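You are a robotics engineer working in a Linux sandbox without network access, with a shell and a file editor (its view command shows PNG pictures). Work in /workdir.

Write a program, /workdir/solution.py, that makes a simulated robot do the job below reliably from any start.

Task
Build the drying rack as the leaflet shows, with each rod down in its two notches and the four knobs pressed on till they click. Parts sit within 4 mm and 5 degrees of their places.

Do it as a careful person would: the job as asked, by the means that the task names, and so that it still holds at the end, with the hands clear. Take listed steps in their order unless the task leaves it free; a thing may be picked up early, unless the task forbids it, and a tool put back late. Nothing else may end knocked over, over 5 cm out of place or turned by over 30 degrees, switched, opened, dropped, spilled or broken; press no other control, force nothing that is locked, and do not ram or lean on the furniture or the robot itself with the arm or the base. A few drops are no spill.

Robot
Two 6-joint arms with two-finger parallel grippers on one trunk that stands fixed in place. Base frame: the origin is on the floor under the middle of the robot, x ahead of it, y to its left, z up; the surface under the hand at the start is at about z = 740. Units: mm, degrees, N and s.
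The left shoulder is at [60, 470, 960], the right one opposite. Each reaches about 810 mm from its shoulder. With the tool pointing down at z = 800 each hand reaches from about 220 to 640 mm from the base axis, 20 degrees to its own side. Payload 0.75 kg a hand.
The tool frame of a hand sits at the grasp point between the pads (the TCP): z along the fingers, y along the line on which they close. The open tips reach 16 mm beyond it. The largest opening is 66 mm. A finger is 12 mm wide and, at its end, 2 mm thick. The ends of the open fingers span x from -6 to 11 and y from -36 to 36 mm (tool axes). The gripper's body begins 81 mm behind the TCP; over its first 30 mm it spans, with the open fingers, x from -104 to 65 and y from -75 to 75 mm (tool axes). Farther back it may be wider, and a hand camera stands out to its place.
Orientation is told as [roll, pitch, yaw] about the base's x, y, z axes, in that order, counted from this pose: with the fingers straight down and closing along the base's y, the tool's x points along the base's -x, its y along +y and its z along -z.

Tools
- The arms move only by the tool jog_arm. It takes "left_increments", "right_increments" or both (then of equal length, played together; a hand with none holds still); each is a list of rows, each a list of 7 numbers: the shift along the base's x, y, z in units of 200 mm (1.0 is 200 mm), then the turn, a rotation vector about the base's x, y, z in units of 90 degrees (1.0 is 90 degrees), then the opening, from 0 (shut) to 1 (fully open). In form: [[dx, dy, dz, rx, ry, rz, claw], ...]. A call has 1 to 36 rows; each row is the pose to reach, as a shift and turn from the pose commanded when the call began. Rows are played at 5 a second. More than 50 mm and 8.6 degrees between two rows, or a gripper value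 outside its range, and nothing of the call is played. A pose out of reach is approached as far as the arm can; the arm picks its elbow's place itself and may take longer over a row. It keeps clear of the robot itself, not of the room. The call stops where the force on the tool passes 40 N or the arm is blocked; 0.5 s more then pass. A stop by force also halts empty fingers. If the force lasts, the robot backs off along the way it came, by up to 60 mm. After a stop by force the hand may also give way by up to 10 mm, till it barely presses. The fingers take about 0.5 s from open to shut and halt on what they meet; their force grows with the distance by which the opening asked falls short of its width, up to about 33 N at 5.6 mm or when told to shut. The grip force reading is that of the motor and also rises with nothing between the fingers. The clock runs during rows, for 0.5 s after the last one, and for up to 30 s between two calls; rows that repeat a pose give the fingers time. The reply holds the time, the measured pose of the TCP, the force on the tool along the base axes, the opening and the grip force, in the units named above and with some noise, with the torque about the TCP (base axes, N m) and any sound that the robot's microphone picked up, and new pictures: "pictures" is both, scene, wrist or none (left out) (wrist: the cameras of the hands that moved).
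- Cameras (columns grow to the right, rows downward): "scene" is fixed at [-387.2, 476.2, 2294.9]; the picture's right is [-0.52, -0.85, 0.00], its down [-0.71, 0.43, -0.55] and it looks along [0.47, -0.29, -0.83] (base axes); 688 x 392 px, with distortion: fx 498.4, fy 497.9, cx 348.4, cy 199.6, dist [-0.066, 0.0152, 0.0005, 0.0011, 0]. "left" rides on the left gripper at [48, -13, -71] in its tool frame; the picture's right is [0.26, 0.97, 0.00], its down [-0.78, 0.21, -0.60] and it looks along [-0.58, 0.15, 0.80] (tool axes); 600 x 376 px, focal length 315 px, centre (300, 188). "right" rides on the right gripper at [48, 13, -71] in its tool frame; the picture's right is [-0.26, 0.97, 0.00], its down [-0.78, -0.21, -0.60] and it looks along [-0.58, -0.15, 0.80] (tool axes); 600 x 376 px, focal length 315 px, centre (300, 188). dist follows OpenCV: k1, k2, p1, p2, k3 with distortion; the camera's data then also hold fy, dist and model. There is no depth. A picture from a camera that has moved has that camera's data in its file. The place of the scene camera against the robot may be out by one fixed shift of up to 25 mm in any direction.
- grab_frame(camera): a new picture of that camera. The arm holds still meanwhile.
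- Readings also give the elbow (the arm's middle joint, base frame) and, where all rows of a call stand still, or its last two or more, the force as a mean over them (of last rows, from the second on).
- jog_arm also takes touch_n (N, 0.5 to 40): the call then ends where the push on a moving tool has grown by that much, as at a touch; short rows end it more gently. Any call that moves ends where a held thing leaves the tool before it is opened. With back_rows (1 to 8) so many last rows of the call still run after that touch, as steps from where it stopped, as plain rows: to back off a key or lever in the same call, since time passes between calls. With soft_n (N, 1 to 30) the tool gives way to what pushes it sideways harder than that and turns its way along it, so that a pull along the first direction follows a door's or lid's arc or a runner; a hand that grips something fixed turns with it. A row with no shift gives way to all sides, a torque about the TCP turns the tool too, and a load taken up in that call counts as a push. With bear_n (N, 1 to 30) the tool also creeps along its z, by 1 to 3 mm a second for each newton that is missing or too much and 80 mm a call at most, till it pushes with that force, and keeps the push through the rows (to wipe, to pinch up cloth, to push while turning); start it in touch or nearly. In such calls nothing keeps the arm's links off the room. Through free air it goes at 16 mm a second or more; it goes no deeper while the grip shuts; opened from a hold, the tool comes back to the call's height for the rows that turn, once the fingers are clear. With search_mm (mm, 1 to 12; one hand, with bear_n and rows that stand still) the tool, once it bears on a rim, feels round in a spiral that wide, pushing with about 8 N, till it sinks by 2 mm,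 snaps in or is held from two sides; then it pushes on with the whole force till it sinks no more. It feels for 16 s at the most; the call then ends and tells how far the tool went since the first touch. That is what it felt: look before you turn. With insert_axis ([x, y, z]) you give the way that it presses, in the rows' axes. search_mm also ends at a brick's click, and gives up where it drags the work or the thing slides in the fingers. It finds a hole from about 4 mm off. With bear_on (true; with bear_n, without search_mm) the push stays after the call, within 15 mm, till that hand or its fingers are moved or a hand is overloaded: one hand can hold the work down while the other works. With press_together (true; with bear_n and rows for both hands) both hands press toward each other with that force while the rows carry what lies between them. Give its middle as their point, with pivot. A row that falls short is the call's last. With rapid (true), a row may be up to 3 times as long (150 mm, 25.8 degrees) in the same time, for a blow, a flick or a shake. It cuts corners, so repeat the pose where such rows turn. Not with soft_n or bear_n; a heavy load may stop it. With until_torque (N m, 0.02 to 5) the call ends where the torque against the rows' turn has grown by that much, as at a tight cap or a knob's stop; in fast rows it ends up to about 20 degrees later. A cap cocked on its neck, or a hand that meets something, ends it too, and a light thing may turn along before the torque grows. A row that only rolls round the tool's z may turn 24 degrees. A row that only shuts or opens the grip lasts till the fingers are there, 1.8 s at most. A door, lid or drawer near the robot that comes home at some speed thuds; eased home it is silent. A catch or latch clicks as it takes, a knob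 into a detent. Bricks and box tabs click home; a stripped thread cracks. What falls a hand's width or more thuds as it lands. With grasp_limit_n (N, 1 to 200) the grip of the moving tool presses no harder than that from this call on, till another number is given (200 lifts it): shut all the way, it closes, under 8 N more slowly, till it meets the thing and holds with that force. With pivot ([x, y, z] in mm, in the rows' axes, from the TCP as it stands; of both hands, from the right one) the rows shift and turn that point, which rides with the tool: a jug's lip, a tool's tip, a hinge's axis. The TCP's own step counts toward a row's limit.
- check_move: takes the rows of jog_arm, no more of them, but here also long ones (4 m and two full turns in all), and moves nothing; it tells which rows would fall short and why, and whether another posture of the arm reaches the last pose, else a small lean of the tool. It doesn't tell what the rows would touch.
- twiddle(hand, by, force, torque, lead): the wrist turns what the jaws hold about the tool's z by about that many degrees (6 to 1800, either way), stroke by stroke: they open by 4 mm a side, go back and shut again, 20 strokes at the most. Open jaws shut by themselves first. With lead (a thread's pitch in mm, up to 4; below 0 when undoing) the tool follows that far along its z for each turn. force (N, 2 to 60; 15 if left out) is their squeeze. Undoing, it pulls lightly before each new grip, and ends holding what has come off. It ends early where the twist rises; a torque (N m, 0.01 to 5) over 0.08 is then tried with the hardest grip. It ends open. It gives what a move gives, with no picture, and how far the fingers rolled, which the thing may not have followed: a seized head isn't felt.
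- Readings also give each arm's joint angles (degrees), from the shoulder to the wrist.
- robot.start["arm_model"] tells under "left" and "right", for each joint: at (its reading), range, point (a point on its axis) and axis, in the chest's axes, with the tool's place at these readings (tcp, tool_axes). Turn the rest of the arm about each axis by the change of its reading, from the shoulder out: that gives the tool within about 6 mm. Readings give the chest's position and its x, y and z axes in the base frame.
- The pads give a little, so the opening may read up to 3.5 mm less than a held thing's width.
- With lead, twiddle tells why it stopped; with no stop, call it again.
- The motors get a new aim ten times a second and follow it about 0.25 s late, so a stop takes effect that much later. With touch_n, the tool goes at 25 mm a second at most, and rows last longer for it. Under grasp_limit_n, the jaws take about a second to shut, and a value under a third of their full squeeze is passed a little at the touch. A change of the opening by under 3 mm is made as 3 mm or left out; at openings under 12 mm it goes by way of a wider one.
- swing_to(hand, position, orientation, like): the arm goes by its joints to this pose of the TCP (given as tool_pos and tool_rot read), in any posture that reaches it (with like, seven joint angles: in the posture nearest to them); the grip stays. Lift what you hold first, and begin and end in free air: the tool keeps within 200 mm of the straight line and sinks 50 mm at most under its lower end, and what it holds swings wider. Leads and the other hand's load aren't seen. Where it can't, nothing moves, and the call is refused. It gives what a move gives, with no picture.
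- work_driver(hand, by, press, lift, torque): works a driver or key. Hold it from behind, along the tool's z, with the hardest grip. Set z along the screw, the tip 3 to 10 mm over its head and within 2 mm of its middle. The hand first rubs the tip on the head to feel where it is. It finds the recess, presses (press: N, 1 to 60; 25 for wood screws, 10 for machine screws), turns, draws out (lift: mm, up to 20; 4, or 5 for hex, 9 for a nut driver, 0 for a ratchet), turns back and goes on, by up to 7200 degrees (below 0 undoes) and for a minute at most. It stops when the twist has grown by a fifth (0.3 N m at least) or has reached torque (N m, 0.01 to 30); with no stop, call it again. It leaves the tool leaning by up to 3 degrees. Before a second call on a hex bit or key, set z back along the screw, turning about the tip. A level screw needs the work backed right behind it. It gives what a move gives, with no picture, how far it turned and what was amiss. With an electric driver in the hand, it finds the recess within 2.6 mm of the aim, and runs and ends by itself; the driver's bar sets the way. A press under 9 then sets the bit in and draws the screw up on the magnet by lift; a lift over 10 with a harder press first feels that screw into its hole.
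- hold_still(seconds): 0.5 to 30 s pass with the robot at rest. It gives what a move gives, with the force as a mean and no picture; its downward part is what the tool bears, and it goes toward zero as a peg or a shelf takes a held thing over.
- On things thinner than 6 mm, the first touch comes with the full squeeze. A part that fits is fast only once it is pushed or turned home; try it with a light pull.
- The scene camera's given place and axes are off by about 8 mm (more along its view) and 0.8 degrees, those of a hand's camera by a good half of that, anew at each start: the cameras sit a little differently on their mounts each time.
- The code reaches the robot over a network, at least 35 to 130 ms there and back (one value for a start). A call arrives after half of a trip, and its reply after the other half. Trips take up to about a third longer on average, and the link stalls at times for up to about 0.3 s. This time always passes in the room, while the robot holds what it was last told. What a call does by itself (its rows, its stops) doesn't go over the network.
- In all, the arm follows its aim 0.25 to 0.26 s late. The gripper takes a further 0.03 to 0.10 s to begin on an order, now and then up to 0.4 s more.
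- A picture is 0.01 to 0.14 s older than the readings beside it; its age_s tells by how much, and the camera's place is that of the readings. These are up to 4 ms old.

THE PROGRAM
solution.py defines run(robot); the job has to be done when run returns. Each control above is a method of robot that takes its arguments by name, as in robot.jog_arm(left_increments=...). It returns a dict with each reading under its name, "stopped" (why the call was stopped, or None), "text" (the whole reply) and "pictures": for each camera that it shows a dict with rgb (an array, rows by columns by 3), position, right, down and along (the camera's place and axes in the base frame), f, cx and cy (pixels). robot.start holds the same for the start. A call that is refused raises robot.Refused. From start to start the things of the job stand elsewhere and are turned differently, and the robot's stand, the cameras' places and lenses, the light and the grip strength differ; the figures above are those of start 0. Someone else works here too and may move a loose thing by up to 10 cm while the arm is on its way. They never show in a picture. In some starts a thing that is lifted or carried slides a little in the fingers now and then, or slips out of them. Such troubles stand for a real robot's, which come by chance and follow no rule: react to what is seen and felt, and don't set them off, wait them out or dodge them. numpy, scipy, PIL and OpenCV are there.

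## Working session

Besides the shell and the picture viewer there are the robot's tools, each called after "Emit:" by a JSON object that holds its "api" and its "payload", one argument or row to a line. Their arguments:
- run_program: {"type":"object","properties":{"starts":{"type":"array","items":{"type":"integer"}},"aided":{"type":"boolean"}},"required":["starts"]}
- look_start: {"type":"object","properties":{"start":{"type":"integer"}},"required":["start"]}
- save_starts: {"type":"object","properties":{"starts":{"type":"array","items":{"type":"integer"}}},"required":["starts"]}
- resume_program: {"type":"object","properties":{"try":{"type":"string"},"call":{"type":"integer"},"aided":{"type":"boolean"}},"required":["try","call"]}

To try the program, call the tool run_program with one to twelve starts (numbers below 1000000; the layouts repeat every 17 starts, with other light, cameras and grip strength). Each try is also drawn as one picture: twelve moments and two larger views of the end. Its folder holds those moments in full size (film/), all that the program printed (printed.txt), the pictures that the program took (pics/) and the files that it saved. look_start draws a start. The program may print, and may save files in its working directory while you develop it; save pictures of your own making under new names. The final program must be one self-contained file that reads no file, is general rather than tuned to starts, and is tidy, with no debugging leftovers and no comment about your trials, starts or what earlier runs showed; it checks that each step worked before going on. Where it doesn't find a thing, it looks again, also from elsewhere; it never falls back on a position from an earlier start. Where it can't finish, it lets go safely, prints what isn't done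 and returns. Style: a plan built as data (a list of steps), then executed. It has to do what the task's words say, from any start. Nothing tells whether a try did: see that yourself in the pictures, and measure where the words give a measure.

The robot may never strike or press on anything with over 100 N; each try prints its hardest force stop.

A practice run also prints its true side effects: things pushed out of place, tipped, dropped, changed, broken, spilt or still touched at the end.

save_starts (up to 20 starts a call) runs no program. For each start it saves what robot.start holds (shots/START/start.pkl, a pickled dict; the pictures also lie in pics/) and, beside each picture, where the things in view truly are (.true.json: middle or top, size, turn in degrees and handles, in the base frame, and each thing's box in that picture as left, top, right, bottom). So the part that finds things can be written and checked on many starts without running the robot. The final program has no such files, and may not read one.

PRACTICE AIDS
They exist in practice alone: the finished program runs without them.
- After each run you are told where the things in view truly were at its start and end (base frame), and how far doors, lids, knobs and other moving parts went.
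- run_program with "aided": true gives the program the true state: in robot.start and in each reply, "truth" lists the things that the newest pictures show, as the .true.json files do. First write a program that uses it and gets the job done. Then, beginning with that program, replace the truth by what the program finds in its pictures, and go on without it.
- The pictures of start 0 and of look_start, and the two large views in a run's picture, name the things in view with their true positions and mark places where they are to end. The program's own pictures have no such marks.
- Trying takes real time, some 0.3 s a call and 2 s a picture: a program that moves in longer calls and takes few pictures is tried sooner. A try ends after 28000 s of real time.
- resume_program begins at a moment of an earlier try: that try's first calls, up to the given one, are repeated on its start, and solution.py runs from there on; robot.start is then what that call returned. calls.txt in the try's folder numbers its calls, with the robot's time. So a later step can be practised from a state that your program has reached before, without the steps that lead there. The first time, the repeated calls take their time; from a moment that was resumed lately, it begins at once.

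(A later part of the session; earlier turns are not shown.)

```bash
cd /workdir; cat src/s1.py src/s2.py
```

```text
"""Builds the drying rack: posts, rails, knobs and rods, in the leaflet's order.

The joints' readings are some degrees off, so one filter estimates both arms' errors and
the poses of all parts from their outlines in the cameras. One hand fits a part while the
other watches it from the side. Lengths are in mm, angles in degrees, forces in N.
"""
import functools
import itertools
from collections import Counter, namedtuple

import cv2
import numpy as np
from scipy.sparse.csgraph import dijkstra
from scipy.spatial.distance import cdist
from scipy.spatial.transform import Rotation

HANDS = ("left", "right")
OTHER = {"left": "right", "right": "left"}
SIDE = {"left": 1, "right": -1}
X, Y, Z = np.eye(3)
TABLE = 740.0
BOARD = 8.0
WORK_AREA = np.array([[190.0, -610.0], [850.0, 610.0]])


class Mishap(Exception):
    """Something did not go as planned; the step is looked at afresh."""


# ---------------------------------------------------------------- geometry

def unit(v):
    v = np.asarray(v, float)
    return v / (np.linalg.norm(v, axis=-1, keepdims=True) + 1e-12)


def norm(v):
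    return float(np.linalg.norm(v))


def turn(vector):
    """The rotation matrix of a rotation vector."""
    return cv2.Rodrigues(np.radians(np.asarray(vector, float)))[0]


def turns(vectors):
    return Rotation.from_rotvec(np.radians(vectors)).as_matrix()


def turn_of(rotation):
    return np.degrees(Rotation.from_matrix(rotation).as_rotvec())


def angle(a, b):
    return float(np.degrees(np.arctan2(norm(np.cross(a, b)), np.dot(a, b))))


def turn_between(a, b):
    return unit(np.cross(a, b)) * angle(a, b)


def heading(degrees):
    return np.array([np.cos(np.radians(degrees)), np.sin(np.radians(degrees)), 0.0])


def bearing(v):
    return float(np.degrees(np.arctan2(v[1], v[0])))


def pose(position=(0, 0, 0), rotation=np.eye(3)):
    """A 4 x 4 frame, or a stack of them."""
    position = np.asarray(position, float)
    out = np.zeros(np.broadcast_shapes(position.shape[:-1], rotation.shape[:-2]) + (4, 4))
    out[..., :3, :3], out[..., :3, 3], out[..., 3, 3] = rotation, position, 1
    return out


def turned(vector):
    return pose(rotation=turn(vector))


def origin(frame):
    return frame[..., :3, 3]


def along(axis, position):
    """A frame whose z is this axis and whose y is level."""
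    z = unit(axis)
    y = unit(np.cross(z, Z if abs(z[2]) < 0.97 else X))
    return pose(position, np.column_stack([np.cross(y, z), y, z]))


def inverse(frame):
    return pose(-frame[:3, :3].T @ frame[:3, 3], frame[:3, :3].T)


def place(frame, points):
    return np.asarray(points, float) @ frame[:3, :3].T + frame[:3, 3]


def nudge(frame, step):
    """The frame shifted by step[:3] and turned about its own origin by step[3:]."""
    return pose(frame[:3, 3] + step[:3], turn(step[3:6]) @ frame[:3, :3])


def shifted(frame, shift):
    return pose(origin(frame) + shift, frame[..., :3, :3])


def swung(frame, vector, centre):
    rotation = turn(vector)
    return pose(centre + rotation @ (frame[:3, 3] - centre), rotation @ frame[:3, :3])


def step_to(start, end):
    return np.r_[end[:3, 3] - start[:3, 3], turn_of(end[:3, :3] @ start[:3, :3].T)]


def lever(arm):
    """Carries a small step of a frame over to a point that lies this far from it."""
    out = np.eye(6)
    out[:3, 3:] = np.radians([[0, arm[2], -arm[1]], [-arm[2], 0, arm[0]], [arm[1], -arm[0], 0]])
    return out


def in_axes(frame):
    """Carries a small step from a frame's axes over to those of its parent."""
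    out = np.zeros((6, 6))
    out[:3, :3] = out[3:, 3:] = frame[:3, :3]
    return out


def spread(shift, twist):
    """A covariance of steps from standard deviations, one or three of each kind."""
    return np.diag(np.r_[np.broadcast_to(shift, 3), np.broadcast_to(twist, 3)] ** 2.0)


def orthonormal(rotation):
    u, _, v = np.linalg.svd(rotation)
    return u @ v


# ---------------------------------------------------------------- solids

WOOD, TEAL, WHITE, LIGHT, DARK = range(5)
Solids = namedtuple("Solids", "centre half round tone")


def joined(pieces):
    return type(pieces[0])(*map(np.concatenate, zip(*pieces)))


def box(low, high, tone, rounded=(0, 0, 0)):
    low, high = np.array([low], float), np.array([high], float)
    return Solids((low + high) / 2, (high - low) / 2, np.array([rounded], bool), np.array([tone]))


def cylinder(radius, z0, z1, tone, x=0.0, y=0.0):
    return box((x - radius, y - radius, z0), (x + radius, y + radius, z1), tone, (1, 1, 0))


def balls(centres, radii):
    return Solids(centres, np.outer(radii, [1, 1, 1]), np.ones((len(radii), 3), bool),
                  np.full(len(radii), DARK))


class Scene:
    """Solids in the base frame, from a list of (owner, solids, frame)."""

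    def __init__(self, things):
        self.owners = [owner for owner, _, _ in things]
        counts = [len(solids.tone) for _, solids, _ in things]
        self.owner = np.repeat(np.arange(len(things)), counts)
        self.axes = np.repeat([frame[:3, :3] for _, _, frame in things], counts, axis=0)
        self.centre, self.half, self.round, self.tone = joined(
            [solids._replace(centre=place(frame, solids.centre)) for _, solids, frame in things])
        self.radius = self.half[:, 0] * self.round[:, 0]
        self.bound = np.hypot(self.radius, np.linalg.norm(self.half * ~self.round, axis=1))

    def hit(self, eye, rays, without=None):
        """The length of each unit ray up to the first solid, and that solid's tone."""
        offset = self.centre - eye
        near = (offset ** 2).sum(1)[:, None] - (offset @ rays.T) ** 2 < self.bound[:, None] ** 2
        near &= np.array([owner is not without for owner in self.owners])[self.owner, None]
        solid, ray = np.nonzero(near)
        start = -np.einsum("mi,mij->mj", offset, self.axes)[solid]
        way = np.einsum("pi,pij->pj", rays[ray], self.axes[solid])
        way[np.abs(way) < 1e-9] = 1e-9
        a, b = (-self.half[solid] - start) / way, (self.half[solid] - start) / way
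        enter, leave = np.minimum(a, b).max(1), np.maximum(a, b).min(1)
        start, way = start * self.round[solid], way * self.round[solid]
        square = (way ** 2).sum(1) + 1e-18
        middle = -(start * way).sum(1) / square
        chord = middle ** 2 - ((start ** 2).sum(1) - self.radius[solid] ** 2) / square
        chord = np.where(self.round[solid, 0], np.sqrt(np.maximum(chord, 0)), np.inf)
        enter, leave = np.maximum(enter, middle - chord), np.minimum(leave, middle + chord)
        depth = np.full(near.shape, np.inf)
        depth[solid, ray] = np.where((enter < leave) & (leave > 0), enter, np.inf)
        length = depth.min(0)
        return length, np.where(np.isfinite(length), self.tone[depth.argmin(0)], -1)

    def distance(self, points, limit):
        """How far each point is from the nearest solid, up to its limit."""
        out = np.array(np.broadcast_to(limit, points.shape[:-1]), float).ravel()
        flat = points.reshape(-1, 3)
        for m in range(len(self.tone)):
            extent = np.abs(self.axes[m]) @ self.half[m]
            near = np.flatnonzero(np.abs(flat[:, 2] - self.centre[m, 2]) < extent[2] + out)
            for k in (1, 0):
                near = near[np.abs(flat[near, k] - self.centre[m, k]) < extent[k] + out[near]]
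            if len(near):
                local = np.abs((flat[near] - self.centre[m]) @ self.axes[m])
                off = local - self.half[m]
                if self.round[m, 0]:
                    radial = np.linalg.norm(local[:, self.round[m]], axis=1) - self.radius[m]
                    off = np.column_stack([radial, off[:, ~self.round[m]]])
                gap = np.linalg.norm(np.maximum(off, 0), axis=1) + np.minimum(off.max(1), 0)
                out[near] = np.minimum(out[near], gap)
        return out.reshape(points.shape[:-1])


# ---------------------------------------------------------------- the parts' shapes

Edges = namedtuple("Edges", "point along outward tone")


def line(a, b, outward, tone, spacing):
    a, b = np.asarray(a, float), np.asarray(b, float)
    n = max(1, int(round(norm(b - a) / spacing)))
    points = a + np.outer((np.arange(n) + 0.5) / n, b - a)
    return Edges(points, np.tile(b - a, (n, 1)), np.tile(outward, (n, 1)), np.full(n, tone))


def ring(radius, spacing):
    n = max(16, int(2 * np.pi * radius / spacing))
    at = np.arange(n) * 2 * np.pi / n
    cos, sin, zero = np.cos(at), np.sin(at), np.zeros(n)
    return np.column_stack([cos, sin, zero]), np.column_stack([-sin, cos, zero])


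def hole(centre, radius, spacing):
    """The rim of a hole, which is darker than the face round it."""
    radial, tangent = ring(radius, spacing)
    return Edges(centre + radius * radial, tangent, -radial, np.full(len(radial), LIGHT))


def lathe_outline(profile, tone, centre, eye, spacing):
    """The outline, seen from eye, of a profile of (radius, height) spun about z."""
    seen_from = eye - centre
    off_axis = max(norm(seen_from[:2]), 1e-6)
    normals = unit(np.diff(profile, axis=0)[:, ::-1] * [1, -1])
    pieces = []
    for (r0, z0), (r1, z1) in zip(profile, profile[1:]):
        if z1 - z0 > 1.5:
            cosine = (r0 + (r1 - r0) / (z1 - z0) * (seen_from[2] - z0)) / off_axis
            for side in (-1, 1) if abs(cosine) < 1 else ():
                out = heading(bearing(seen_from) + side * np.degrees(np.arccos(cosine)))
                pieces.append(line(centre + out * r0 + Z * z0, centre + out * r1 + Z * z1,
                                   out, tone, spacing if z1 - z0 > 25 else spacing / 2))
    for (r, z), below, above in zip(profile[1:], normals, normals[1:]):
        if below[0] * above[1] - below[1] * above[0] > 0:
            radial, tangent = ring(r, spacing / 2.5)
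            sight = np.column_stack([radial @ seen_from - r, np.full(len(radial), seen_from[2] - z)])
            rim = (sight @ below > 0) != (sight @ above > 0)
            mean = below + above
            pieces.append(Edges((centre + radial * r + Z * z)[rim], tangent[rim],
                                (radial * mean[0] + Z * mean[1])[rim], np.full(rim.sum(), tone)))
    return pieces


def prism_outline(profile, half_width, tone, eye, spacing):
    """The outline of an anticlockwise profile of (x, z) drawn out along y."""
    corners = np.insert(np.array(profile, float), 1, 0, axis=1)
    following = np.roll(corners, -1, axis=0)
    normals = unit(np.cross(Y, following - corners))
    facing = (normals * (eye - corners)).sum(1) > 0
    convex = np.cross(normals, np.roll(normals, 1, axis=0))[:, 1] > 0
    pieces = []
    for i, (a, b) in enumerate(zip(corners, following)):
        for side in (-1, 1):
            shift = side * half_width * Y
            if facing[i] != (side * eye[1] > half_width):
                pieces.append(line(a + shift, b + shift, normals[i] + side * Y, tone, spacing))
            elif facing[i] and normals[i, 2] > 0.99 and norm(b - a) > 10:
                pieces.append(line(a + shift, b + shift, side * Y, LIGHT, spacing))
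        if convex[i] and facing[i] != facing[i - 1]:
            pieces.append(line(a - half_width * Y, a + half_width * Y,
                               normals[i] + normals[i - 1], tone, spacing / 2))
    return pieces


class Turned:
    """A round part; its z is its axis and its origin its middle."""
    round, axis = True, Z

    def __init__(self, name, tone, profile, solids, rests, bore=None):
        self.name, self.tone, self.profile, self.bore = name, tone, profile, bore
        self.solids = joined([cylinder(*sizes, tone) for sizes in solids])
        self.radius = max(r for r, _ in profile)
        self.length = profile[-1][1] - profile[0][1]
        self.rests = [turn(Y * tilt) for tilt in rests]

    def outline(self, eye, spacing):
        pieces = lathe_outline(self.profile, self.tone, np.zeros(3), eye, spacing)
        if self.bore and -eye[2] > self.length / 2 + 0.3 * norm(eye):
            pieces.append(hole(-Z * self.length / 2, self.bore, spacing / 2))
        return joined(pieces)


class Rail:
    """Its x runs along it, its z points out of the notches, its origin is its middle."""
    name, tone, round, radius, length, axis = "rail", WOOD, False, 10.0, 208.0, X
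    NOTCHES = (-64.0, -32.0, 0.0, 32.0, 64.0)
    HOLES = (-90.0, 90.0)
    NOTCH = ((6.4, 10), (4.4, 8), (4.4, 4), (2.2, 1.1), (-2.2, 1.1), (-4.4, 4), (-4.4, 8), (-6.4, 10))

    def __init__(self):
        notches = [(at + x, z) for at in self.NOTCHES[::-1] for x, z in self.NOTCH]
        self.profile = [(-104, -10), (104, -10), (104, 10)] + notches + [(-104, 10)]
        walls = [-104] + [at + x for at in self.NOTCHES for x in (-4.8, 4.8)] + [104]
        lands = [box((a, -10, 1), (b, 10, 10), WOOD) for a, b in zip(walls[::2], walls[1::2])]
        self.solids = joined([box((-104, -10, -10), (104, 10, 1), WOOD)] + lands)
        self.rests = [turn(X * roll) for roll in (0, 90, 180, 270)]

    def outline(self, eye, spacing):
        pieces = prism_outline(self.profile, 10.0, WOOD, eye, spacing)
        if abs(eye[2]) > 10 + 0.25 * norm(eye):
            pieces += [hole(X * at + Z * 10 * np.sign(eye[2]), 4.9, spacing / 2) for at in self.HOLES]
        return joined(pieces)


class Base:
    """Its origin lies on the table under its middle, its y runs along its long side."""
    name, tone, round, radius, length, axis = "base", WOOD, False, 108.0, 300.0, None
    TOP, RIM, TRAY = 18.1, 40.0, (85.3, 105.3)
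    SOCKETS = {(x, y): np.array([90.0 * x, 130.0 * y, 0.0]) for x in (-1, 1) for y in (-1, 1)}
    SOCKET = [(0, 17.5), (13, 17.5), (13, 39), (12, 40), (0, 40)]

    def __init__(self):
        self.solids = joined([box((-107.5, -149.5, 0), (107.5, 149.5, 17), WOOD),
                              box((-85, -105, 16), (85, 105, 17.8), WHITE)]
                             + [cylinder(13, 18, 39.5, TEAL, *at[:2]) for at in self.SOCKETS.values()])

    def outline(self, eye, spacing):
        pieces = []
        for a, b, tray, board in ((X, Y, self.TRAY, (108, 150)), (Y, X, self.TRAY[::-1], (150, 108))):
            for side in (-1, 1):
                middle = side * a * tray[0] + Z * self.TOP
                pieces.append(line(middle - b * tray[1], middle + b * tray[1], side * a, WHITE, 2 * spacing))
                if side * eye @ a < board[0]:
                    middle = side * a * (board[0] - 0.3) + Z * (self.TOP - 1.4)
                    half = b * (board[1] - 5)
                    pieces.append(line(middle - half, middle + half, side * a + Z, WOOD, 3 * spacing))
        for at in self.SOCKETS.values():
            pieces += lathe_outline(self.SOCKET, TEAL, at, eye, spacing)
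        return joined(pieces)


class Leaflet:
    """Its origin is the middle of its lower edge, its z runs up it, its x out of its back."""
    name, tone, round, radius, length, axis = "leaflet", LIGHT, False, 150.0, 420.0, None
    HALF, HEIGHT, LEAN = 210.0, 297.0, 30.0
    solids = box((0.5, -HALF, 0), (6, HALF, HEIGHT), LIGHT)
< truncated lines 364-386 >
...* [1, side, 1]

    def hulls(self):
        return [self.at(hull, side) for hull in self.HULLS for side in (-1, 1)]

    def outline(self, eye, spacing):
        pieces = []
        for side in (-1, 1):
            front, outer, back, root, root_outer = self.at(
                [self.FRONT, self.OUTER, self.BACK, self.ROOT_BACK, self.ROOT_OUTER], side)
            pieces.append(line(outer, root_outer, np.array([0.3, side, 0.6]), DARK, spacing))
            if side * eye[1] < self.gap / 2 - 6:
                pieces.append(line(back, root, -side * Y, DARK, spacing))
                pieces.append(line(front - X, back + X, -side * Y, DARK, spacing / 2))
        return joined(pieces)


BASE, RAIL, LEAFLET = Base(), Rail(), Leaflet()
POST = Turned("post", WOOD,
              [(0, -95), (7, -95), (8, -94), (8, 65), (4.45, 65), (4.45, 92), (2.5, 95), (0, 95)],
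              [(8, -95, 65), (4.4, 65, 93.5)], rests=(90,))
ROD = Turned("rod", LIGHT,
             [(0, -142), (3.2, -142), (4, -141.2), (4, -119), (5, -119), (6, -118), (6, 118),
              (5, 119), (4, 119), (4, 141.2), (3.2, 142), (0, 142)],
             [(6, -118.5, 118.5), (4, -141.5, 141.5)], rests=(90,))
KNOB = Turned("knob", TEAL, [(0, -10.4), (10.9, -10.4), (10.9, 6.5), (8.5, 10.4), (0, 10.4)],
              [(10.9, -10.4, 6.5), (8.5, 6.5, 10.4)], rests=(0, 90, 135, 180), bore=4.5)
PLATFORM = box((-260, -620, 780), (175, 620, 835), DARK)
from s1 import *


# ---------------------------------------------------------------- pictures

Sight = namedtuple("Sight", "point normal tone")
Fit = namedtuple("Fit", "frame information pull support count")


class Picture:
    """One picture with its camera's optics, split into the tones that outlines show in."""

    def __init__(self, shot):
        self.frame = pose(shot["position"], orthonormal(np.column_stack(
            [shot["right"], shot["down"], shot["along"]])))
        self.focal = np.array([shot["f"], shot.get("fy") or shot["f"]])
        self.centre = np.array([shot["cx"] - 0.5, shot["cy"] - 1.0])
        self.rgb = np.asarray(shot["rgb"])
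        if shot.get("dist") is not None:
            optics = np.eye(3)
            optics[0, 0], optics[1, 1], optics[:2, 2] = *self.focal, self.centre
            self.rgb = cv2.undistort(self.rgb, optics, np.asarray(shot["dist"], float))
        self.size = np.array(self.rgb.shape[1::-1])
        colour = self.rgb.astype(np.float32)
        sample = colour[::4, ::4].reshape(-1, 3)
        grey = sample[(np.ptp(sample, axis=1) < 0.22 * sample.max(1)) & (sample.max(1) > 60)]
        if len(grey) > 300:
            colour /= np.median(grey / grey.mean(1, keepdims=True), axis=0)
        red, green, blue = cv2.split(colour)
        light = (red + green + blue) / 3
        self.tones = [red - blue, green - red, blue - 0.5 * red, light, -light]
        red, green, blue = cv2.split(cv2.GaussianBlur(colour, (0, 0), 1.0))
        light = (red + green + blue) / 3 + 25
        wood = np.minimum((red - blue) / light - 0.2, 2 * (green / (red + 5) - 0.56))
        self.classes = {WOOD: np.clip(wood / 0.08, -1, 1),
                        TEAL: np.clip(((green - red) / light - 0.15) / 0.06, -1, 1),
                        LIGHT: 3 * np.log(light / 130) - np.clip(wood / 0.08, 0, 1)}
        self.free = np.ones(self.rgb.shape[:2], np.uint8)
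        self.hiding = [("platform", PLATFORM, pose())]
        self.scene = Scene(self.hiding)

    def pixels(self, points):
        local = place(inverse(self.frame), points)
        depth = local[..., 2:]
        return np.where(depth > 1, local[..., :2] / np.maximum(depth, 1) * self.focal + self.centre, -1e3)

    def read(self, image, pixels):
        grid = pixels.astype(np.float32)
        return cv2.remap(image, grid[..., 0], grid[..., 1], cv2.INTER_LINEAR,
                         borderMode=cv2.BORDER_REPLICATE)

    def shows(self, pixels):
        at = np.clip(pixels, 0, self.size - 1).astype(int)
        inside = ((pixels > 4) & (pixels < self.size - 5)).all(-1)
        return inside & (self.free[at[..., 1], at[..., 0]] > 0)

    def cover(self, hulls, margin):
        """Marks what these convex things, which lie in front of the camera, hide."""
        for hull in hulls:
            local = place(inverse(self.frame), hull)
            local = local[local[:, 2] > 0.5]
            corners = np.clip(local[:, :2] / local[:, 2:] * self.focal + self.centre, -2e4, 2e4)
            shape = cv2.convexHull(corners.astype(np.int32))
            cv2.fillConvexPoly(self.free, shape, 0)
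            cv2.polylines(self.free, [shape], True, 0, int(2 * margin + 1))

    def sight(self, shape, frame, body=None, everywhere=False):
        """The points of a shape's outline that should show here, in the shape's own frame."""
        eye = origin(self.frame)
        local_eye = place(inverse(frame), eye)
        edges = shape.outline(local_eye, np.clip(norm(local_eye) / 60, 2, 8))
        normal = unit(np.cross(edges.point - local_eye, edges.along))
        normal *= np.sign((normal * edges.outward).sum(1))[:, None]
        keep = everywhere | self.shows(self.pixels(place(frame, edges.point)))
        point, normal, tone = edges.point[keep], normal[keep], edges.tone[keep]
        if not keep.any():
            return Sight(point, normal, tone)
        rays = place(frame, point + 0.9 * normal) - eye
        own, own_tone = Scene([(shape, shape.solids, frame)]).hit(eye, unit(rays))
        other, other_tone = self.scene.hit(eye, unit(rays), without=body)
        behind = np.where(own < other, own_tone, other_tone)
        keep = (np.minimum(own, other) > np.linalg.norm(rays, axis=1) - 3) & (behind != tone)
        if shape is ROD:
            keep &= behind != WHITE
            tone = np.where(behind == WOOD, WHITE, tone)
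        return Sight(point[keep], normal[keep], tone[keep])

    def gradients(self, sight, frame):
        """The outline's pixels, its normals there, and its pixels' shift per step of the frame."""
        point, normal = place(frame, sight.point), sight.normal @ frame[:3, :3].T
        depth = np.maximum((point - origin(self.frame)) @ self.frame[:3, 2], 10)
        flat = normal @ self.frame[:3, :2]
        scale = self.focal[0] / depth / np.maximum(np.linalg.norm(flat, axis=1), 0.2)
        rates = np.hstack([normal, np.radians(np.cross(point - origin(frame), normal))])
        return self.pixels(point), unit(flat), rates * scale[:, None], scale

    def contrast(self, sight, frames, width):
        """For each frame, how much the tones drop across the outline, this far to each side."""
        score = np.zeros(len(frames))
        rotations, shifts = frames[:, :3, :3].transpose(0, 2, 1), origin(frames)[:, None]
        for tone in np.unique(sight.tone):
            rows = np.flatnonzero(sight.tone == tone)
            rows = rows[::len(rows) // 120 + 1]
            inner, outer = (self.pixels((sight.point[rows] + side * sight.normal[rows]) @ rotations + shifts)
                            for side in (-width, width))
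            image = cv2.blur(self.tones[tone], (3, 3))
            drop = np.tanh((self.read(image, inner) - self.read(image, outer)) / 25)
            score += np.where(self.shows(inner) & self.shows(outer), drop, 0.3).sum(1)
        return score

    def find_edges(self, pixels, normals, tones, reach):
        """For each pixel, how far along its normal its tone drops off, and by how much."""
        steps = np.arange(-np.ceil(reach.max()) - 2, np.ceil(reach.max()) + 2.1, 0.5)
        across = normals[:, ::-1] * [-1, 1]
        drop = np.zeros((len(pixels), len(steps) - 4))

        def drops(tone, rows):
            grid = pixels[rows, None] + steps[:, None] * normals[rows, None]
            profile = sum(self.read(self.tones[tone], grid + k * across[rows, None]) for k in (-1, 0, 1))
            return (profile[:, :-4] + profile[:, 1:-3] - profile[:, 3:-1] - profile[:, 4:]) / 6

        for tone in np.unique(tones):
            rows = tones == tone
            drop[rows] = drops(tone, rows)
            if tone == TEAL:
                # The glossy plastic turns grey where it is seen at a slant.
                shading = np.minimum(np.abs(drops(LIGHT, rows)), 30)
                drop[rows] += 0.4 * shading * np.clip(drop[rows] / 3 + 0.7, 0, 1)
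        steps = steps[3:-3]
        before, here, after = drop[:, :-2], drop[:, 1:-1], drop[:, 2:]
        peaks = (here >= before) & (here > after) & (np.abs(steps) <= reach[:, None])
        merit = peaks * np.sqrt(np.maximum(here, 0)) * np.exp(-0.5 * (steps / reach[:, None]) ** 2)
        best = np.arange(len(pixels)), merit.argmax(1)
        a, b, c = before[best], here[best], after[best]
        found = merit[best] > 0
        return steps[best[1]] + found * 0.25 * (a - c) / np.minimum(a - 2 * b + c, -1e-6), b * found


def grope(shape, frame, doubt, pictures, body=None, samples=400):
    """Moves a roughly known frame to where the shape's outline shows most contrast."""
    random = np.random.RandomState(0)
    certainty = np.linalg.inv(doubt)
    mean, scatter = np.zeros(6), doubt
    width = min(0.7 * shape.radius, np.sqrt(doubt[:3, :3].trace()) / 2 + 3, 18)
    for width in np.geomspace(width, max(1.5, width / 4), 6):
        steps = mean + random.randn(samples, 6) @ np.linalg.cholesky(scatter).T
        frames = pose(origin(frame) + steps[:, :3], turns(steps[:, 3:]) @ frame[:3, :3])
        score = -0.5 * ((steps @ certainty) * steps).sum(1)
        for picture in pictures:
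            sight = picture.sight(shape, nudge(frame, mean), body, everywhere=True)
            score += picture.contrast(sight, frames, width)
        best = steps[np.argsort(-score)[:samples // 16]]
        mean, scatter = best.mean(0), 1.5 * np.cov(best.T) + 0.01 * scatter
    return nudge(frame, mean)


def fit_outline(shape, frame, doubt, pictures, body=None, start=None):
    """Fits a shape's outline to the pictures' edges; the result is a step from frame."""
    certainty = np.diag(np.r_[np.zeros(6), np.full(5, 0.8)])
    certainty[:6, :6] = np.linalg.inv(doubt)
    state = np.r_[np.zeros(6) if start is None else step_to(frame, start), np.zeros(5)]
    sighted = None
    for narrowing in (1, 0.6, 0.3, 0.12, 0):
        current = nudge(frame, state)
        if sighted is None or norm(state[:6] - sighted) > 2:
            sighted = state[:6].copy()
            sights = [(picture, picture.sight(shape, current, body)) for picture in pictures]
            sights = [(picture, sight) for picture, sight in sights if len(sight.tone)]
            count = sum(len(sight.tone) for _, sight in sights)
            if count < 12:
                return Fit(current, None, None, 0.0, count)
        rows = []
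        for picture, sight in sights:
            pixels, normals, rates, scale = picture.gradients(sight, current)
            reach = np.minimum(3 * np.sqrt(((rates @ doubt) * rates).sum(1)), 4 + 6 * scale)
            noise = np.hypot(0.3, 0.15 * scale)
            reach = np.maximum(narrowing * reach, 1 + 3 * noise)
            found, strength = picture.find_edges(pixels, normals, sight.tone, reach)
            biases = np.eye(5)[sight.tone] * noise[:, None]
            rows.append((np.hstack([rates, biases]), found, strength > 6, reach, noise))
        rates, found, clear, reach, noise = map(np.concatenate, zip(*rows))
        found = found + rates[:, :6] @ state[:6]
        for _ in range(3):
            miss = found - rates @ state
            weights = clear / (1 + (miss / (0.4 * reach)) ** 2) ** 2 / noise ** 2 / 3
            information, pull = rates.T @ (rates * weights[:, None]), rates.T @ (weights * found)
            state = np.linalg.solve(information + certainty, pull)
    matched = clear & (np.abs(found - rates @ state) < 2.7 * noise)
    support = matched.mean()
    if shape.axis is not None and shape.length > 50:
        ends = np.abs(unit(rates[:, :3]) @ current[:3, :3] @ shape.axis) > 0.4
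        support = min(support, (matched[ends].sum() + 3) / (ends.sum() + 3) + 0.15)
    biases = information[:6, 6:] @ np.linalg.inv(information[6:, 6:] + certainty[6:, 6:])
    return Fit(nudge(frame, state), information[:6, :6] - biases @ information[6:, :6],
               pull[:6] - biases @ pull[6:], float(support), count)


def plan_view(pictures, tone, height, low, high, cell, without=()):
    """What the pictures show of a tone's class on a level plane, and where they show it."""
    grid = np.stack(np.meshgrid(np.arange(low[0], high[0], cell), np.arange(low[1], high[1], cell),
                                [height], indexing="ij"), -1)[:, :, 0]
    total, weight = np.zeros((2,) + grid.shape[:2], np.float32)
    for picture in pictures:
        pixels = picture.pixels(grid)
        shown = picture.shows(pixels)
        rays = grid[shown] - origin(picture.frame)
        lengths = np.linalg.norm(rays, axis=1)
        hiding = Scene([*picture.hiding, *without])
        depth, behind = hiding.hit(origin(picture.frame), unit(rays))
        share = np.zeros(shown.shape, np.float32)
        share[shown] = (depth > lengths - 3) * (behind != tone) * (300 / lengths) ** 2
        total += share * picture.read(picture.classes[tone], pixels)
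        weight += share
    return total / (weight + 1e-6), (weight > 0).astype(np.float32)


def footprint(shape, rotation, cell):
    """Masks, seen from above, of a shape's own tone and of the other tones in and round it."""
    band = max(7.0, 2 * cell)
    at = np.arange(-1 - (shape.length + shape.radius) // (2 * cell) - band // cell, 1) * cell
    at = np.r_[at, -at[-2::-1]]
    grid = np.stack(np.meshgrid(at, at, [0.0], indexing="ij"), -1).reshape(-1, 3)
    tones = Scene([(shape, shape.solids, pose(rotation=rotation))]).hit(Z * 1e4, unit(grid - Z * 1e4))[1]
    own = (tones == shape.tone).reshape(len(at), -1).astype(np.float32)
    size = int(2 * round(band / cell) + 1)
    whole = cv2.dilate((tones >= 0).reshape(own.shape).astype(np.float32),
                       cv2.getStructuringElement(cv2.MORPH_ELLIPSE, (size, size)))
    return own, whole - own


def match_footprint(shape, rotation, yaws, view, shown, cell):
    """For each cell, how well the shape stands out there at its best yaw, and that yaw."""
    masks = footprint(shape, rotation, cell)
    middle = (len(masks[0]) - 1) / 2
    scores = []
    for yaw in yaws:
        spin = cv2.getRotationMatrix2D((middle, middle), float(yaw), 1.0)
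        means, shares = [], []
        for mask in masks:
            mask = cv2.warpAffine(mask, spin, mask.shape)
            mask /= mask.sum()
            shares.append(cv2.filter2D(shown, -1, mask, borderType=cv2.BORDER_CONSTANT))
            means.append(cv2.filter2D(view, -1, mask, borderType=cv2.BORDER_CONSTANT)
                         / np.maximum(shares[-1], 0.05))
        scores.append((means[0] - means[1]) / 2 * np.sqrt(np.maximum(np.minimum(*shares), 0)))
    return np.max(scores, axis=0), np.asarray(yaws)[np.argmax(scores, axis=0)]
```

```bash
cd /workdir; sed -n 355,392p src/s1.py; cat src/s3.py src/s4.py
```

```text
            pieces += lathe_outline(self.SOCKET, TEAL, at, eye, spacing)
        return joined(pieces)


class Leaflet:
    """Its origin is the middle of its lower edge, its z runs up it, its x out of its back."""
    name, tone, round, radius, length, axis = "leaflet", LIGHT, False, 150.0, 420.0, None
    HALF, HEIGHT, LEAN = 210.0, 297.0, 30.0
    solids = box((0.5, -HALF, 0), (6, HALF, HEIGHT), LIGHT)

    def outline(self, eye, spacing):
        corners = [Y * y * self.HALF + Z * z * self.HEIGHT for y, z in ((-1, 0), (1, 0), (1, 1), (-1, 1))]
        return joined([line(corners[i - 1], corners[i], out, LIGHT, 3 * spacing)
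                       for i, out in enumerate((-Y, -Z, Y, Z))])


class Fingers:
    """The two fingers at some opening, in the tool's frame."""
    name, tone, round, radius, length, axis = "fingers", DARK, False, 10.0, 60.0, None
    solids = box((0, 0, -200), (1, 1, -199), DARK)
    # Corners as (x, y beyond the pad, z).
    FRONT, OUTER, BACK = (8.4, 0, 15.8), (8.4, 2, 15.8), (-1.45, 0, 15.8)
    ROOT_BACK, ROOT_OUTER = (-17.75, 4.5, -30), (16.7, 19.8, -25)
    HULLS = ([FRONT, OUTER, BACK, (20, 26, -39), (20, 5, -39), (-28, 7, -56), (-28, 34, -56)],
             [(20, 26, -39), (20, 5, -39), (25, 5, -44), (25, 28, -44), (22, 7, -58),
              (22, 36, -58), (-28, 7, -56), (-28, 34, -56)])

    def __init__(self, gap):
        self.gap = gap

    def at(self, corners, side):
        return (np.array(corners, float) + Y * self.gap / 2) * [1, side, 1]

    def hulls(self):
        return [self.at(hull, side) for hull in self.HULLS for side in (-1, 1)]

    def outline(self, eye, spacing):
        pieces = []
from s2 import *


# ---------------------------------------------------------------- the arms' geometry

SHOULDER = {hand: np.array([60.0, 470.0 * SIDE[hand], 960.0]) for hand in HANDS}
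UPPER_ARM, FOREARM, WRIST_TO_TOOL = np.array([59.55, 0.0, 300.0]), 300.0, 199.8
JOINT_AXES = (Z, Y, Y, Z, Y, Z)
JOINT_RANGE = np.array([[-168, -100, 6, -168, -98, -168], [168, 66, 172, 168, 112, 168]], float)
READ_JOINTS = [0, 1, 3, 4, 5, 6]
TOOL_DOWN = np.diag([-1.0, 1.0, -1.0])
FULL_GAP, TIP = 66.0, 16.0

# Balls (x, y, z, radius) that enclose a finger, beyond its pad, and the rest of the gripper.
FINGER_BALLS = np.array([
    (0, 1.3, 14.5, 1.5), (7, 1.3, 14.5, 1.5), (-1.5, 2.5, 10, 2.5), (7, 2.5, 10, 2.5),
    (-2, 4, 4, 4), (7, 4, 4, 4), (-3.5, 6.3, -4, 5.5), (7.5, 6.3, -4, 5.5),
    (-5.5, 9, -14, 7.5), (7.5, 9, -14, 7.5), (-9, 12.5, -27, 10), (9, 12.5, -27, 10),
    (-15, 16, -44, 15), (13, 16, -44, 15), (-12, 17, -62, 18), (10, 17, -62, 18)], float)
GRIPPER_BALLS = np.array([
    (0, -60, -86, 25), (0, 60, -86, 25), (0, -32, -86, 26), (0, 32, -86, 26), (0, 0, -95, 37),
    (52, -10, -78, 19), (52, 10, -78, 19), (-7, 0, -125, 35), (-58, 0, -128, 30),
    (-86, 0, -124, 32), (0, 0, -165, 42), (0, 0, -200, 45)], float)


def links(hand, joints):
    """The frames of the six joints and of the tool, for one posture or a stack of them."""
    joints = np.asarray(joints, float)
    frame = pose(SHOULDER[hand])
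    frames = []
    for k, offset in enumerate((0 * Z, 0 * Z, UPPER_ARM, 0 * Z, FOREARM * Z, 0 * Z)):
        rotation = turns(joints[..., k].reshape(-1, 1) * JOINT_AXES[k])
        frame = frame @ pose(offset, rotation.reshape(joints.shape[:-1] + (3, 3)))
        frames.append(frame)
    return frames + [frame @ pose(WRIST_TO_TOOL * Z)]


def tool_at(hand, joints):
    return links(hand, joints)[-1]


def jacobian(hand, joints):
    """The tool's step for a degree of each joint."""
    *frames, tool = links(hand, joints)
    axes = np.array([frame[:3, :3] @ axis for frame, axis in zip(frames, JOINT_AXES)])
    return np.vstack([np.radians(np.cross(axes, origin(tool) - origin(np.array(frames)))).T, axes.T])


def gravity(hand, joints):
    """The torque of the arm's weight on each joint, in N m."""
    *frames, tool = links(hand, joints)
    at = origin(np.array(frames))
    axes = np.array([frame[:3, :3] @ axis for frame, axis in zip(frames, JOINT_AXES)])
    weights = ((2, (at[1] + at[2]) / 2, 7.85), (3, (at[2] + at[4]) / 2, 7.36),
               (6, place(tool, (-12, 0, -125)), 7.85))
    return sum((np.arange(6) < carried_by) * (axes * np.cross(centre - at, -Z)).sum(1) * weight / 1000
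               for carried_by, centre, weight in weights)


def load(hand, joints, push):
    """The torque on each joint while the tool pushes down this hard."""
    return gravity(hand, joints) + (push and push * np.degrees(jacobian(hand, joints)[2]) / 1000)


def postures(hand, tools):
    """Both wrist postures for a stack of tool frames, as [2, n, 6]; NaN if out of reach."""
    wrist = origin(tools) - WRIST_TO_TOOL * tools[:, :3, 2] - SHOULDER[hand]
    reach, upper = np.linalg.norm(wrist, axis=1), norm(UPPER_ARM)
    reach = np.where((reach < upper + FOREARM - 0.5) & (reach > 50), reach, np.nan)
    crook = np.arctan2(UPPER_ARM[0], UPPER_ARM[2])
    waist = np.arctan2(wrist[:, 1], wrist[:, 0])
    shoulder = (np.arctan2(np.hypot(wrist[:, 0], wrist[:, 1]), wrist[:, 2]) - crook
                - np.arccos((upper ** 2 + reach ** 2 - FOREARM ** 2) / (2 * upper * reach)))
    elbow = np.arccos((reach ** 2 - upper ** 2 - FOREARM ** 2) / (2 * upper * FOREARM)) + crook
    forearm = (turns(np.outer(np.degrees(waist), Z))
               @ turns(np.outer(np.degrees(np.nan_to_num(shoulder + elbow)), Y)))
    rest = forearm.transpose(0, 2, 1) @ tools[:, :3, :3]
    return np.degrees([np.column_stack([
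        waist, shoulder, elbow, np.arctan2(sign * rest[:, 1, 2], sign * rest[:, 0, 2]),
        sign * np.arccos(np.clip(rest[:, 2, 2], -1, 1)),
        np.arctan2(sign * rest[:, 2, 1], -sign * rest[:, 2, 0])]) for sign in (1, -1)])


def nearest_posture(hand, tool, like):
    both = postures(hand, tool[None])[:, 0]
    if np.isnan(both).any():
        raise Mishap(f"a pose is out of the {hand} arm's reach")
    both += 360 * np.round((like - both) / 360)
    return both[np.abs(both - like).sum(1).argmin()]


def awkwardness(joints):
    """Grows toward a stretched arm, a straight wrist or a joint's end; infinite beyond."""
    room = np.minimum(joints - JOINT_RANGE[0], JOINT_RANGE[1] - joints).min(-1)
    elbow, wrist = joints[..., 2], np.abs(joints[..., 4])
    cost = ((np.maximum(62 - elbow, 0) / 16) ** 2 + (np.maximum(32 - wrist, 0) / 10) ** 2
            + (np.maximum(15 - room, 0) / 10) ** 2
            + (joints[..., 3] / 130) ** 2 + (joints[..., 5] / 200) ** 2)
    return np.where((room > 0) & (elbow > 27) & (wrist > 9), cost, np.inf)


def gripper_balls(gap):
    finger = FINGER_BALLS + [0, gap / 2, 0, 0]
    return np.vstack([finger, finger * [1, -1, 1, 1], GRIPPER_BALLS])


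def part_balls(shape, frame):
    """Balls that enclose a part at this frame."""
    radius = shape.radius * (1.1 if shape.round and shape is not KNOB else 1.4)
    half = max(shape.length / 2 - shape.radius, 0)
    centres = np.outer(np.linspace(-half, half, int(1.5 * half / radius) + 1), shape.axis)
    return np.column_stack([place(frame, centres), np.full(len(centres), radius)])


def arm_balls(hand, joints, carried):
    """Centres [n, k, 3] and radii of the carried balls, then the forearm's and upper arm's."""
    _, upper, elbow, _, _, _, tool = links(hand, np.atleast_2d(joints))
    groups = ((tool, carried[:, :3]), (elbow, np.outer(np.arange(0, 251, 50), Z)),
              (upper, np.outer(np.arange(60, 301, 60), Z)))
    centres = [points @ frame[:, :3, :3].transpose(0, 2, 1) + origin(frame)[:, None]
               for frame, points in groups]
    return np.concatenate(centres, axis=1), np.r_[carried[:, 3], 55, [48] * 5, [45] * 5]
from s3 import *


# ---------------------------------------------------------------- what is where

CALIBRATION = np.array([1.3, 0.7, 0.7, 2.3, 2.3, 3.5,  0.02, 0.02, 0.04, 0.15, 0.15, 0.15])
FLEX = np.array([0.0, 0.0, 0.04, 0.4, 0.2, 0.2])
WOBBLE = spread(0.5, 0.15)
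OUTLINE_ERROR = spread(0.12, 0.08)
PARTS = {POST: 4, RAIL: 2, KNOB: 4, ROD: 5}


class Arm:
    """An arm's readings, and its errors: joint offsets, joint flex and the tool's wobble."""

    def __init__(self, hand, slot):
        self.hand, self.slot = hand, slot
        self.joints, self.gap = np.zeros(6), FULL_GAP
        self.errors = np.r_[np.zeros(6), FLEX, np.zeros(6)]
        self.load = np.zeros(6)

    def posture(self):
        return self.joints + self.errors[:6] + self.errors[6:12] * self.load

    def reading_for(self, posture, push=0.0):
        return posture - self.errors[:6] - self.errors[6:12] * load(self.hand, posture, push)


class Body:
    """A thing with a frame in its parent: the room (None), an arm's tool or the base."""

    def __init__(self, shape, slot):
        self.shape, self.slot = shape, slot
        self.parent = self.frame = self.last_seen = None


class World:
    """A Kalman filter over both arms' errors and the frames of all cameras and things."""

    def __init__(self):
        self.arms = {hand: Arm(hand, slice(18 * i, 18 * i + 18)) for i, hand in enumerate(HANDS)}
        shapes = [None] * 5 + [BASE, LEAFLET] + [shape for shape, n in PARTS.items() for _ in range(n)]
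        self.bodies = [Body(shape, slice(36 + 6 * i, 42 + 6 * i)) for i, shape in enumerate(shapes)]
        self.cameras = dict(zip(HANDS + ("scene",), self.bodies))
        self.fingers = dict(zip(HANDS, self.bodies[3:]))
        self.base, self.leaflet, *self.parts = self.bodies[5:]
        self.doubt = np.zeros((self.bodies[-1].slot.stop,) * 2)
        for hand, arm in self.arms.items():
            self.doubt[arm.slot, arm.slot] = np.diag(np.r_[CALIBRATION ** 2, WOBBLE.diagonal()])
            self.put(self.fingers[hand], pose(), spread(0, 0), arm)

    def locate(self, thing):
        """A thing's frame in the room, and how the filter's errors move it."""
        rates = np.zeros((6, len(self.doubt)))
        if thing is None:
            return pose(), rates
        if isinstance(thing, Arm):
            joints = jacobian(thing.hand, thing.posture())
            rates[:, thing.slot] = np.hstack([joints, joints * thing.load, np.eye(6)])
            return nudge(tool_at(thing.hand, thing.posture()), thing.errors[12:]), rates
        parent, rates = self.locate(thing.parent)
        frame = parent @ thing.frame
        rates = lever(origin(frame) - origin(parent)) @ rates
        rates[:, thing.slot] += in_axes(parent)
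        return frame, rates

    def frame(self, thing):
        if thing is None:
            return pose()
        if isinstance(thing, Arm):
            return nudge(tool_at(thing.hand, thing.posture()), thing.errors[12:])
        return self.frame(thing.parent) @ thing.frame

    def relative(self, thing, reference):
        """A thing's frame in the room, and how the errors move it against the reference."""
        (frame, rates), (other, other_rates) = self.locate(thing), self.locate(reference)
        return frame, rates - lever(origin(frame) - origin(other)) @ other_rates

    def uncertainty(self, thing, reference):
        rates = self.relative(thing, reference)[1]
        return rates @ self.doubt @ rates.T

    def put(self, body, frame, doubt, parent=None):
        """Starts a body afresh at this frame in its parent."""
        body.frame, body.parent = frame, parent
        self.doubt[body.slot] = self.doubt[:, body.slot] = 0
        self.doubt[body.slot, body.slot] = doubt

    def attach(self, body, parent):
        frame, rates = self.relative(body, parent)
        holder = self.frame(parent)
        change = np.eye(len(self.doubt))
        change[body.slot] = in_axes(holder).T @ rates
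        self.doubt = change @ self.doubt @ change.T
        body.frame, body.parent = inverse(holder) @ frame, parent

    def loosen(self, body, doubt):
        self.doubt[body.slot, body.slot] += doubt

    def shake(self, arm, kept, strength=1.0):
        """Forgets a share of the tool's wobble, which changes as the arm moves or presses."""
        wobble = slice(arm.slot.start + 12, arm.slot.stop)
        arm.errors[12:] *= kept
        self.doubt[wobble] *= kept
        self.doubt[:, wobble] *= kept
        self.doubt[wobble, wobble] += (1 - kept ** 2) * strength ** 2 * WOBBLE

    def read(self, arm, joints, gap, push):
        moved = norm(joints - arm.joints)
        if moved > 0.25:
            self.shake(arm, np.exp(-moved / 14 - 0.03))
        arm.joints, arm.gap, arm.load = joints, gap, load(arm.hand, joints, push)

    def update(self, rates, information, pull, error):
        """Takes in a measurement of rates @ errors that has this much systematic error."""
        blur = np.linalg.inv(np.eye(6) + information @ error)
        information, pull = blur @ information, blur @ pull
        shared = self.doubt @ rates.T
        gain = shared @ np.linalg.inv(np.eye(6) + information @ rates @ shared)
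        self.doubt = self.doubt - gain @ information @ shared.T
        self.doubt = (self.doubt + self.doubt.T) / 2
        correction = gain @ pull
        for arm in self.arms.values():
            arm.errors += correction[arm.slot]
        for body in self.bodies:
            if body.frame is not None:
                body.frame = nudge(body.frame, correction[body.slot])

    def assume(self, body, expected, doubt):
        """Takes it that the body is about at this frame in its parent."""
        rates = np.zeros((6, len(self.doubt)))
        rates[:, body.slot] = np.eye(6)
        information = np.linalg.inv(doubt)
        self.update(rates, information, information @ step_to(body.frame, expected), spread(0, 0))

    def held(self, hand):
        return next((part for part in self.parts if part.parent is self.arms[hand]), None)

    def known(self):
        return [body for body in [self.base, self.leaflet] + self.parts if body.frame is not None]

    def loose(self, shape):
        return [part for part in self.known() if part.shape is shape and part.parent is None]

    def forget(self, part):
        part.last_seen = origin(self.frame(part))
        part.frame = part.parent = None

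    def solids(self, bodies, hands=()):
        things = [("platform", PLATFORM, pose())]
        things += [(body, body.shape.solids, self.frame(body)) for body in bodies]
        for hand in hands:
            arm = self.arms[hand]
            centres, radii = arm_balls(hand, arm.posture(), gripper_balls(arm.gap))
            things.append((arm, balls(centres[0], radii), pose()))
        return things

    def play(self, body):
        """How far a body may have gone unnoticed, in its parent's axes."""
        if body is self.base:
            return spread((5, 5, 0.01), (0.01, 0.01, 2))
        if isinstance(body.parent, Arm):
            return spread((4, 0.4, 4), (1.5, 10, 1.5))
        return spread((4, 4, 2), (2, 2, 3)) if body.shape is not KNOB else spread(3, 8)

    # -------- seeing

    def develop(self, name, shot):
        """Makes a picture of a shot, with what is known to block its view."""
        picture, camera = Picture(shot), self.cameras[name]
        if camera.frame is None and name in HANDS:
            mount = inverse(tool_at(name, self.arms[name].joints)) @ picture.frame
            self.put(camera, mount, spread(5, 0.6), self.arms[name])
        elif camera.frame is None:
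            self.put(camera, picture.frame, spread(18, 0.8))
        picture.frame = self.frame(camera)
        others = [hand for hand in HANDS if hand != name]
        aloft = [body for body in self.known() if body is self.leaflet or isinstance(body.parent, Arm)]
        picture.hiding = self.solids(aloft, others)
        picture.scene = Scene(self.solids(self.known(), others))
        return picture

    def see(self, name, picture):
        """Updates everything from a picture; tells how well each body in view matched."""
        camera = self.cameras[name]
        if name in HANDS:
            self.see_fingers(name, picture)
        matches = {}
        for body in self.known():
            support = self.see_body(body, camera, picture)
            if support is not None:
                matches[body] = support
        picture.frame = self.frame(camera)
        return matches

    def see_fingers(self, hand, picture):
        camera, body, arm = self.cameras[hand], self.fingers[hand], self.arms[hand]
        shape = Fingers(arm.gap)
        frame, rates = self.relative(body, camera)
        doubt = rates @ self.doubt @ rates.T + spread(0.2, 0.1)
        if doubt[:3, :3].trace() > 2.5 and not self.held(hand) and arm.gap > 40:
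            start = grope(shape, frame, doubt, [picture])
            fit = fit_outline(shape, frame, doubt, [picture], start=start)
            if fit.support > 0.6:
                self.update(rates, fit.information, fit.pull, spread(0.4, 0.5))
        picture.frame = self.frame(camera)
        margin = 5 + 5 * np.sqrt(self.doubt[camera.slot, camera.slot][:3, :3].trace())
        picture.cover([place(self.frame(arm), hull) for hull in shape.hulls()], margin)

    def see_body(self, body, camera, picture):
        picture.frame = self.frame(camera)
        frame, rates = self.relative(body, camera)
        doubt = rates @ self.doubt @ rates.T + OUTLINE_ERROR
        vague = np.sqrt(doubt[:3, :3].trace()) > 7
        if vague and len(picture.sight(body.shape, frame, body).tone) < 40:
            return None
        start = grope(body.shape, frame, doubt, [picture], body) if vague else None
        fit = fit_outline(body.shape, frame, doubt, [picture], body, start)
        if fit.count < 18:
            return None
        step = step_to(frame, fit.frame)
        surprise = step @ np.linalg.solve(doubt, step)
        if (fit.support < 0.65 or surprise > 20) and fit.count > 25 and body is not self.leaflet:
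            axes = in_axes(self.frame(body.parent))
            doubt = doubt + axes @ self.play(body) @ axes.T
            start = grope(body.shape, frame, doubt, [picture], body, samples=240)
            wider = fit_outline(body.shape, frame, doubt, [picture], body, start)
            if wider.count > 25 and wider.support > max(0.7, fit.support + 0.15 * (surprise <= 20) - 0.03):
                self.loosen(body, self.play(body))
                fit = wider
        if fit.support > 0.55:
            self.update(rates, fit.information, fit.pull, OUTLINE_ERROR * (1 + 60 * (body is self.leaflet)))
        return fit.support

    # -------- finding

    def find_base(self, picture):
        view, shown = plan_view([picture], WOOD, TABLE + BASE.TOP, *WORK_AREA, 5.0)
        score, yaws = match_footprint(BASE, np.eye(3), np.arange(-60, 61, 4), view, shown, 5.0)
        best = np.unravel_index(score.argmax(), score.shape)
        frame = pose([*(WORK_AREA[0] + 5.0 * np.array(best)), TABLE], turn(Z * yaws[best]))
        doubt = spread((10, 10, 5), (0.5, 0.5, 3))
        fit = fit_outline(BASE, grope(BASE, frame, doubt, [picture], self.base), doubt, [picture], self.base)
        if fit.support < 0.6 or fit.count < 50:
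            return False
        self.put(self.base, frame, spread((25, 25, 0.05), (0.02, 0.02, 3)))
        self.see_body(self.base, self.cameras["scene"], picture)
        return True

    def find_leaflet(self, picture):
        """Tries every stand on the table with the leaflet's face toward the robot."""
        stands = np.array(list(itertools.product(range(500, 880, 14), range(-380, 381, 14), range(-32, 33, 4))))
        frames = pose(stands * [1, 1, 0] + TABLE * Z, turns(stands * Z) @ turn(Y * LEAFLET.LEAN))
        sight = picture.sight(LEAFLET, frames[len(frames) // 2], everywhere=True)
        doubt, fits = spread((8, 8, 1), (0.5, 1, 2.5)), []
        for frame in frames[np.argsort(-picture.contrast(sight, frames, 14))[:40:5]]:
            fits.append(fit_outline(LEAFLET, grope(LEAFLET, frame, doubt, [picture]), doubt, [picture]))
        best = max(fits, key=lambda fit: fit.support * min(fit.count, 40))
        if best.support > 0.45:
            self.put(self.leaflet, best.frame, spread((10, 10, 1), (1, 1, 3)))
        return best.support > 0.45

    def find_parts(self, shapes, pictures, low, high):
        """Gives the lost parts of these shapes the places where the pictures show them."""
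        found = []
        for tone in {shape.tone for shape in shapes}:
            alike = [shape for shape in shapes if shape.tone == tone]
            known = self.solids([body for body in self.known() if not isinstance(body.parent, Arm)])
            for score, centre, yaw in self.candidates(alike, pictures, low, high, known):
                taken = known + [(shape, shape.solids, frame) for _, shape, frame in found]
                if Scene(taken).distance(centre[None], 20)[0] > (6 if tone == TEAL else 3):
                    trials = [self.try_part(shape, centre, yaw, pictures) for shape in alike]
                    best = max(trials, key=lambda trial: trial[0])
                    if best[0] > 0.5 and Scene(taken).distance(origin(best[2])[None], 20)[0] > 2:
                        found.append(best)
        placed = []
        for _, shape, frame in sorted(found, key=lambda trial: -trial[0]):
            part = next((part for part in self.parts if part.shape is shape and part.frame is None), None)
            if part:
                self.put(part, frame, spread(2, 6 if shape is KNOB else 1.5))
                placed.append(part)
        return placed

    def candidates(self, shapes, pictures, low, high, known, cell=2.0):
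        peaks = []
        for height in (TABLE + 12, TABLE + 20, TABLE + 30):
            view, shown = plan_view(pictures, shapes[0].tone, height, low, high, cell, known)
            for shape in shapes:
                yaws = [0] if shape is KNOB else np.arange(0, 180, 3)
                score, yaw = match_footprint(shape, shape.rests[0], yaws, view, shown, cell)
                tops = (score >= cv2.dilate(score, np.ones((9, 9)))) & (score > 0.3)
                peaks += [(score[i, j], np.r_[low[:2] + cell * np.array([i, j]), height], yaw[i, j])
                          for i, j in zip(*np.nonzero(tops))]
        kept = []
        for peak in sorted(peaks, key=lambda peak: -peak[0]):
            offsets = [(peak[1] - centre) @ turn(Z * yaw) for _, centre, yaw in kept]
            if all(abs(x) > shapes[0].length / 2 + 3 or abs(y) > 14 for x, y, _ in offsets):
                kept.append(peak)
        return kept[:9]

    def try_part(self, shape, centre, yaw, pictures, body=None):
        """The best match, with its frame, of a part that rests about here in any way."""
        pictures = sorted(pictures, key=lambda picture: -len(
            picture.sight(shape, pose(centre, turn(Z * yaw) @ shape.rests[0]), body).tone))[:3]
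        doubt = spread(4, 14) if shape is KNOB else spread((5, 5, 5), 3)
        frame = grope(shape, pose(centre, turn(Z * yaw) @ shape.rests[0]), doubt, pictures, body, 240)
        fits = []
        for rest in shape.rests:
            for spin in (0,) if shape is ROD or abs(rest[2, 2]) > 0.99 else (
                    np.arange(0, 360, 45) if shape is KNOB else (0, 180) if shape is POST else (0,)):
                rotation = turn(Z * spin) @ frame[:3, :3] @ shape.rests[0].T @ rest
                if shape is KNOB:
                    rotation = turn(Z * spin) @ rest
                guess = pose(origin(frame), rotation)
                if shape is not KNOB:
                    slide = np.outer(rotation @ shape.axis, rotation @ shape.axis)
                    wide = spread(1.5, 1)
                    wide[:3, :3] += 15 ** 2 * slide
                    guess = grope(shape, guess, wide, pictures, body, 160)
                fits.append(fit_outline(shape, guess, spread(2.5, 14 if shape is KNOB else 2), pictures, body))
        rated = []
        for fit in sorted(fits, key=lambda fit: -fit.support)[:4]:
            singly = [fit_outline(shape, fit.frame, spread(0.7, 0.5), [picture], body) for picture in pictures]
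            support = sum(one.support * one.count for one in singly) / (sum(one.count for one in singly) + 8)
            rated.append((support, shape, fit.frame))
        return max(rated, key=lambda trial: trial[0])
```

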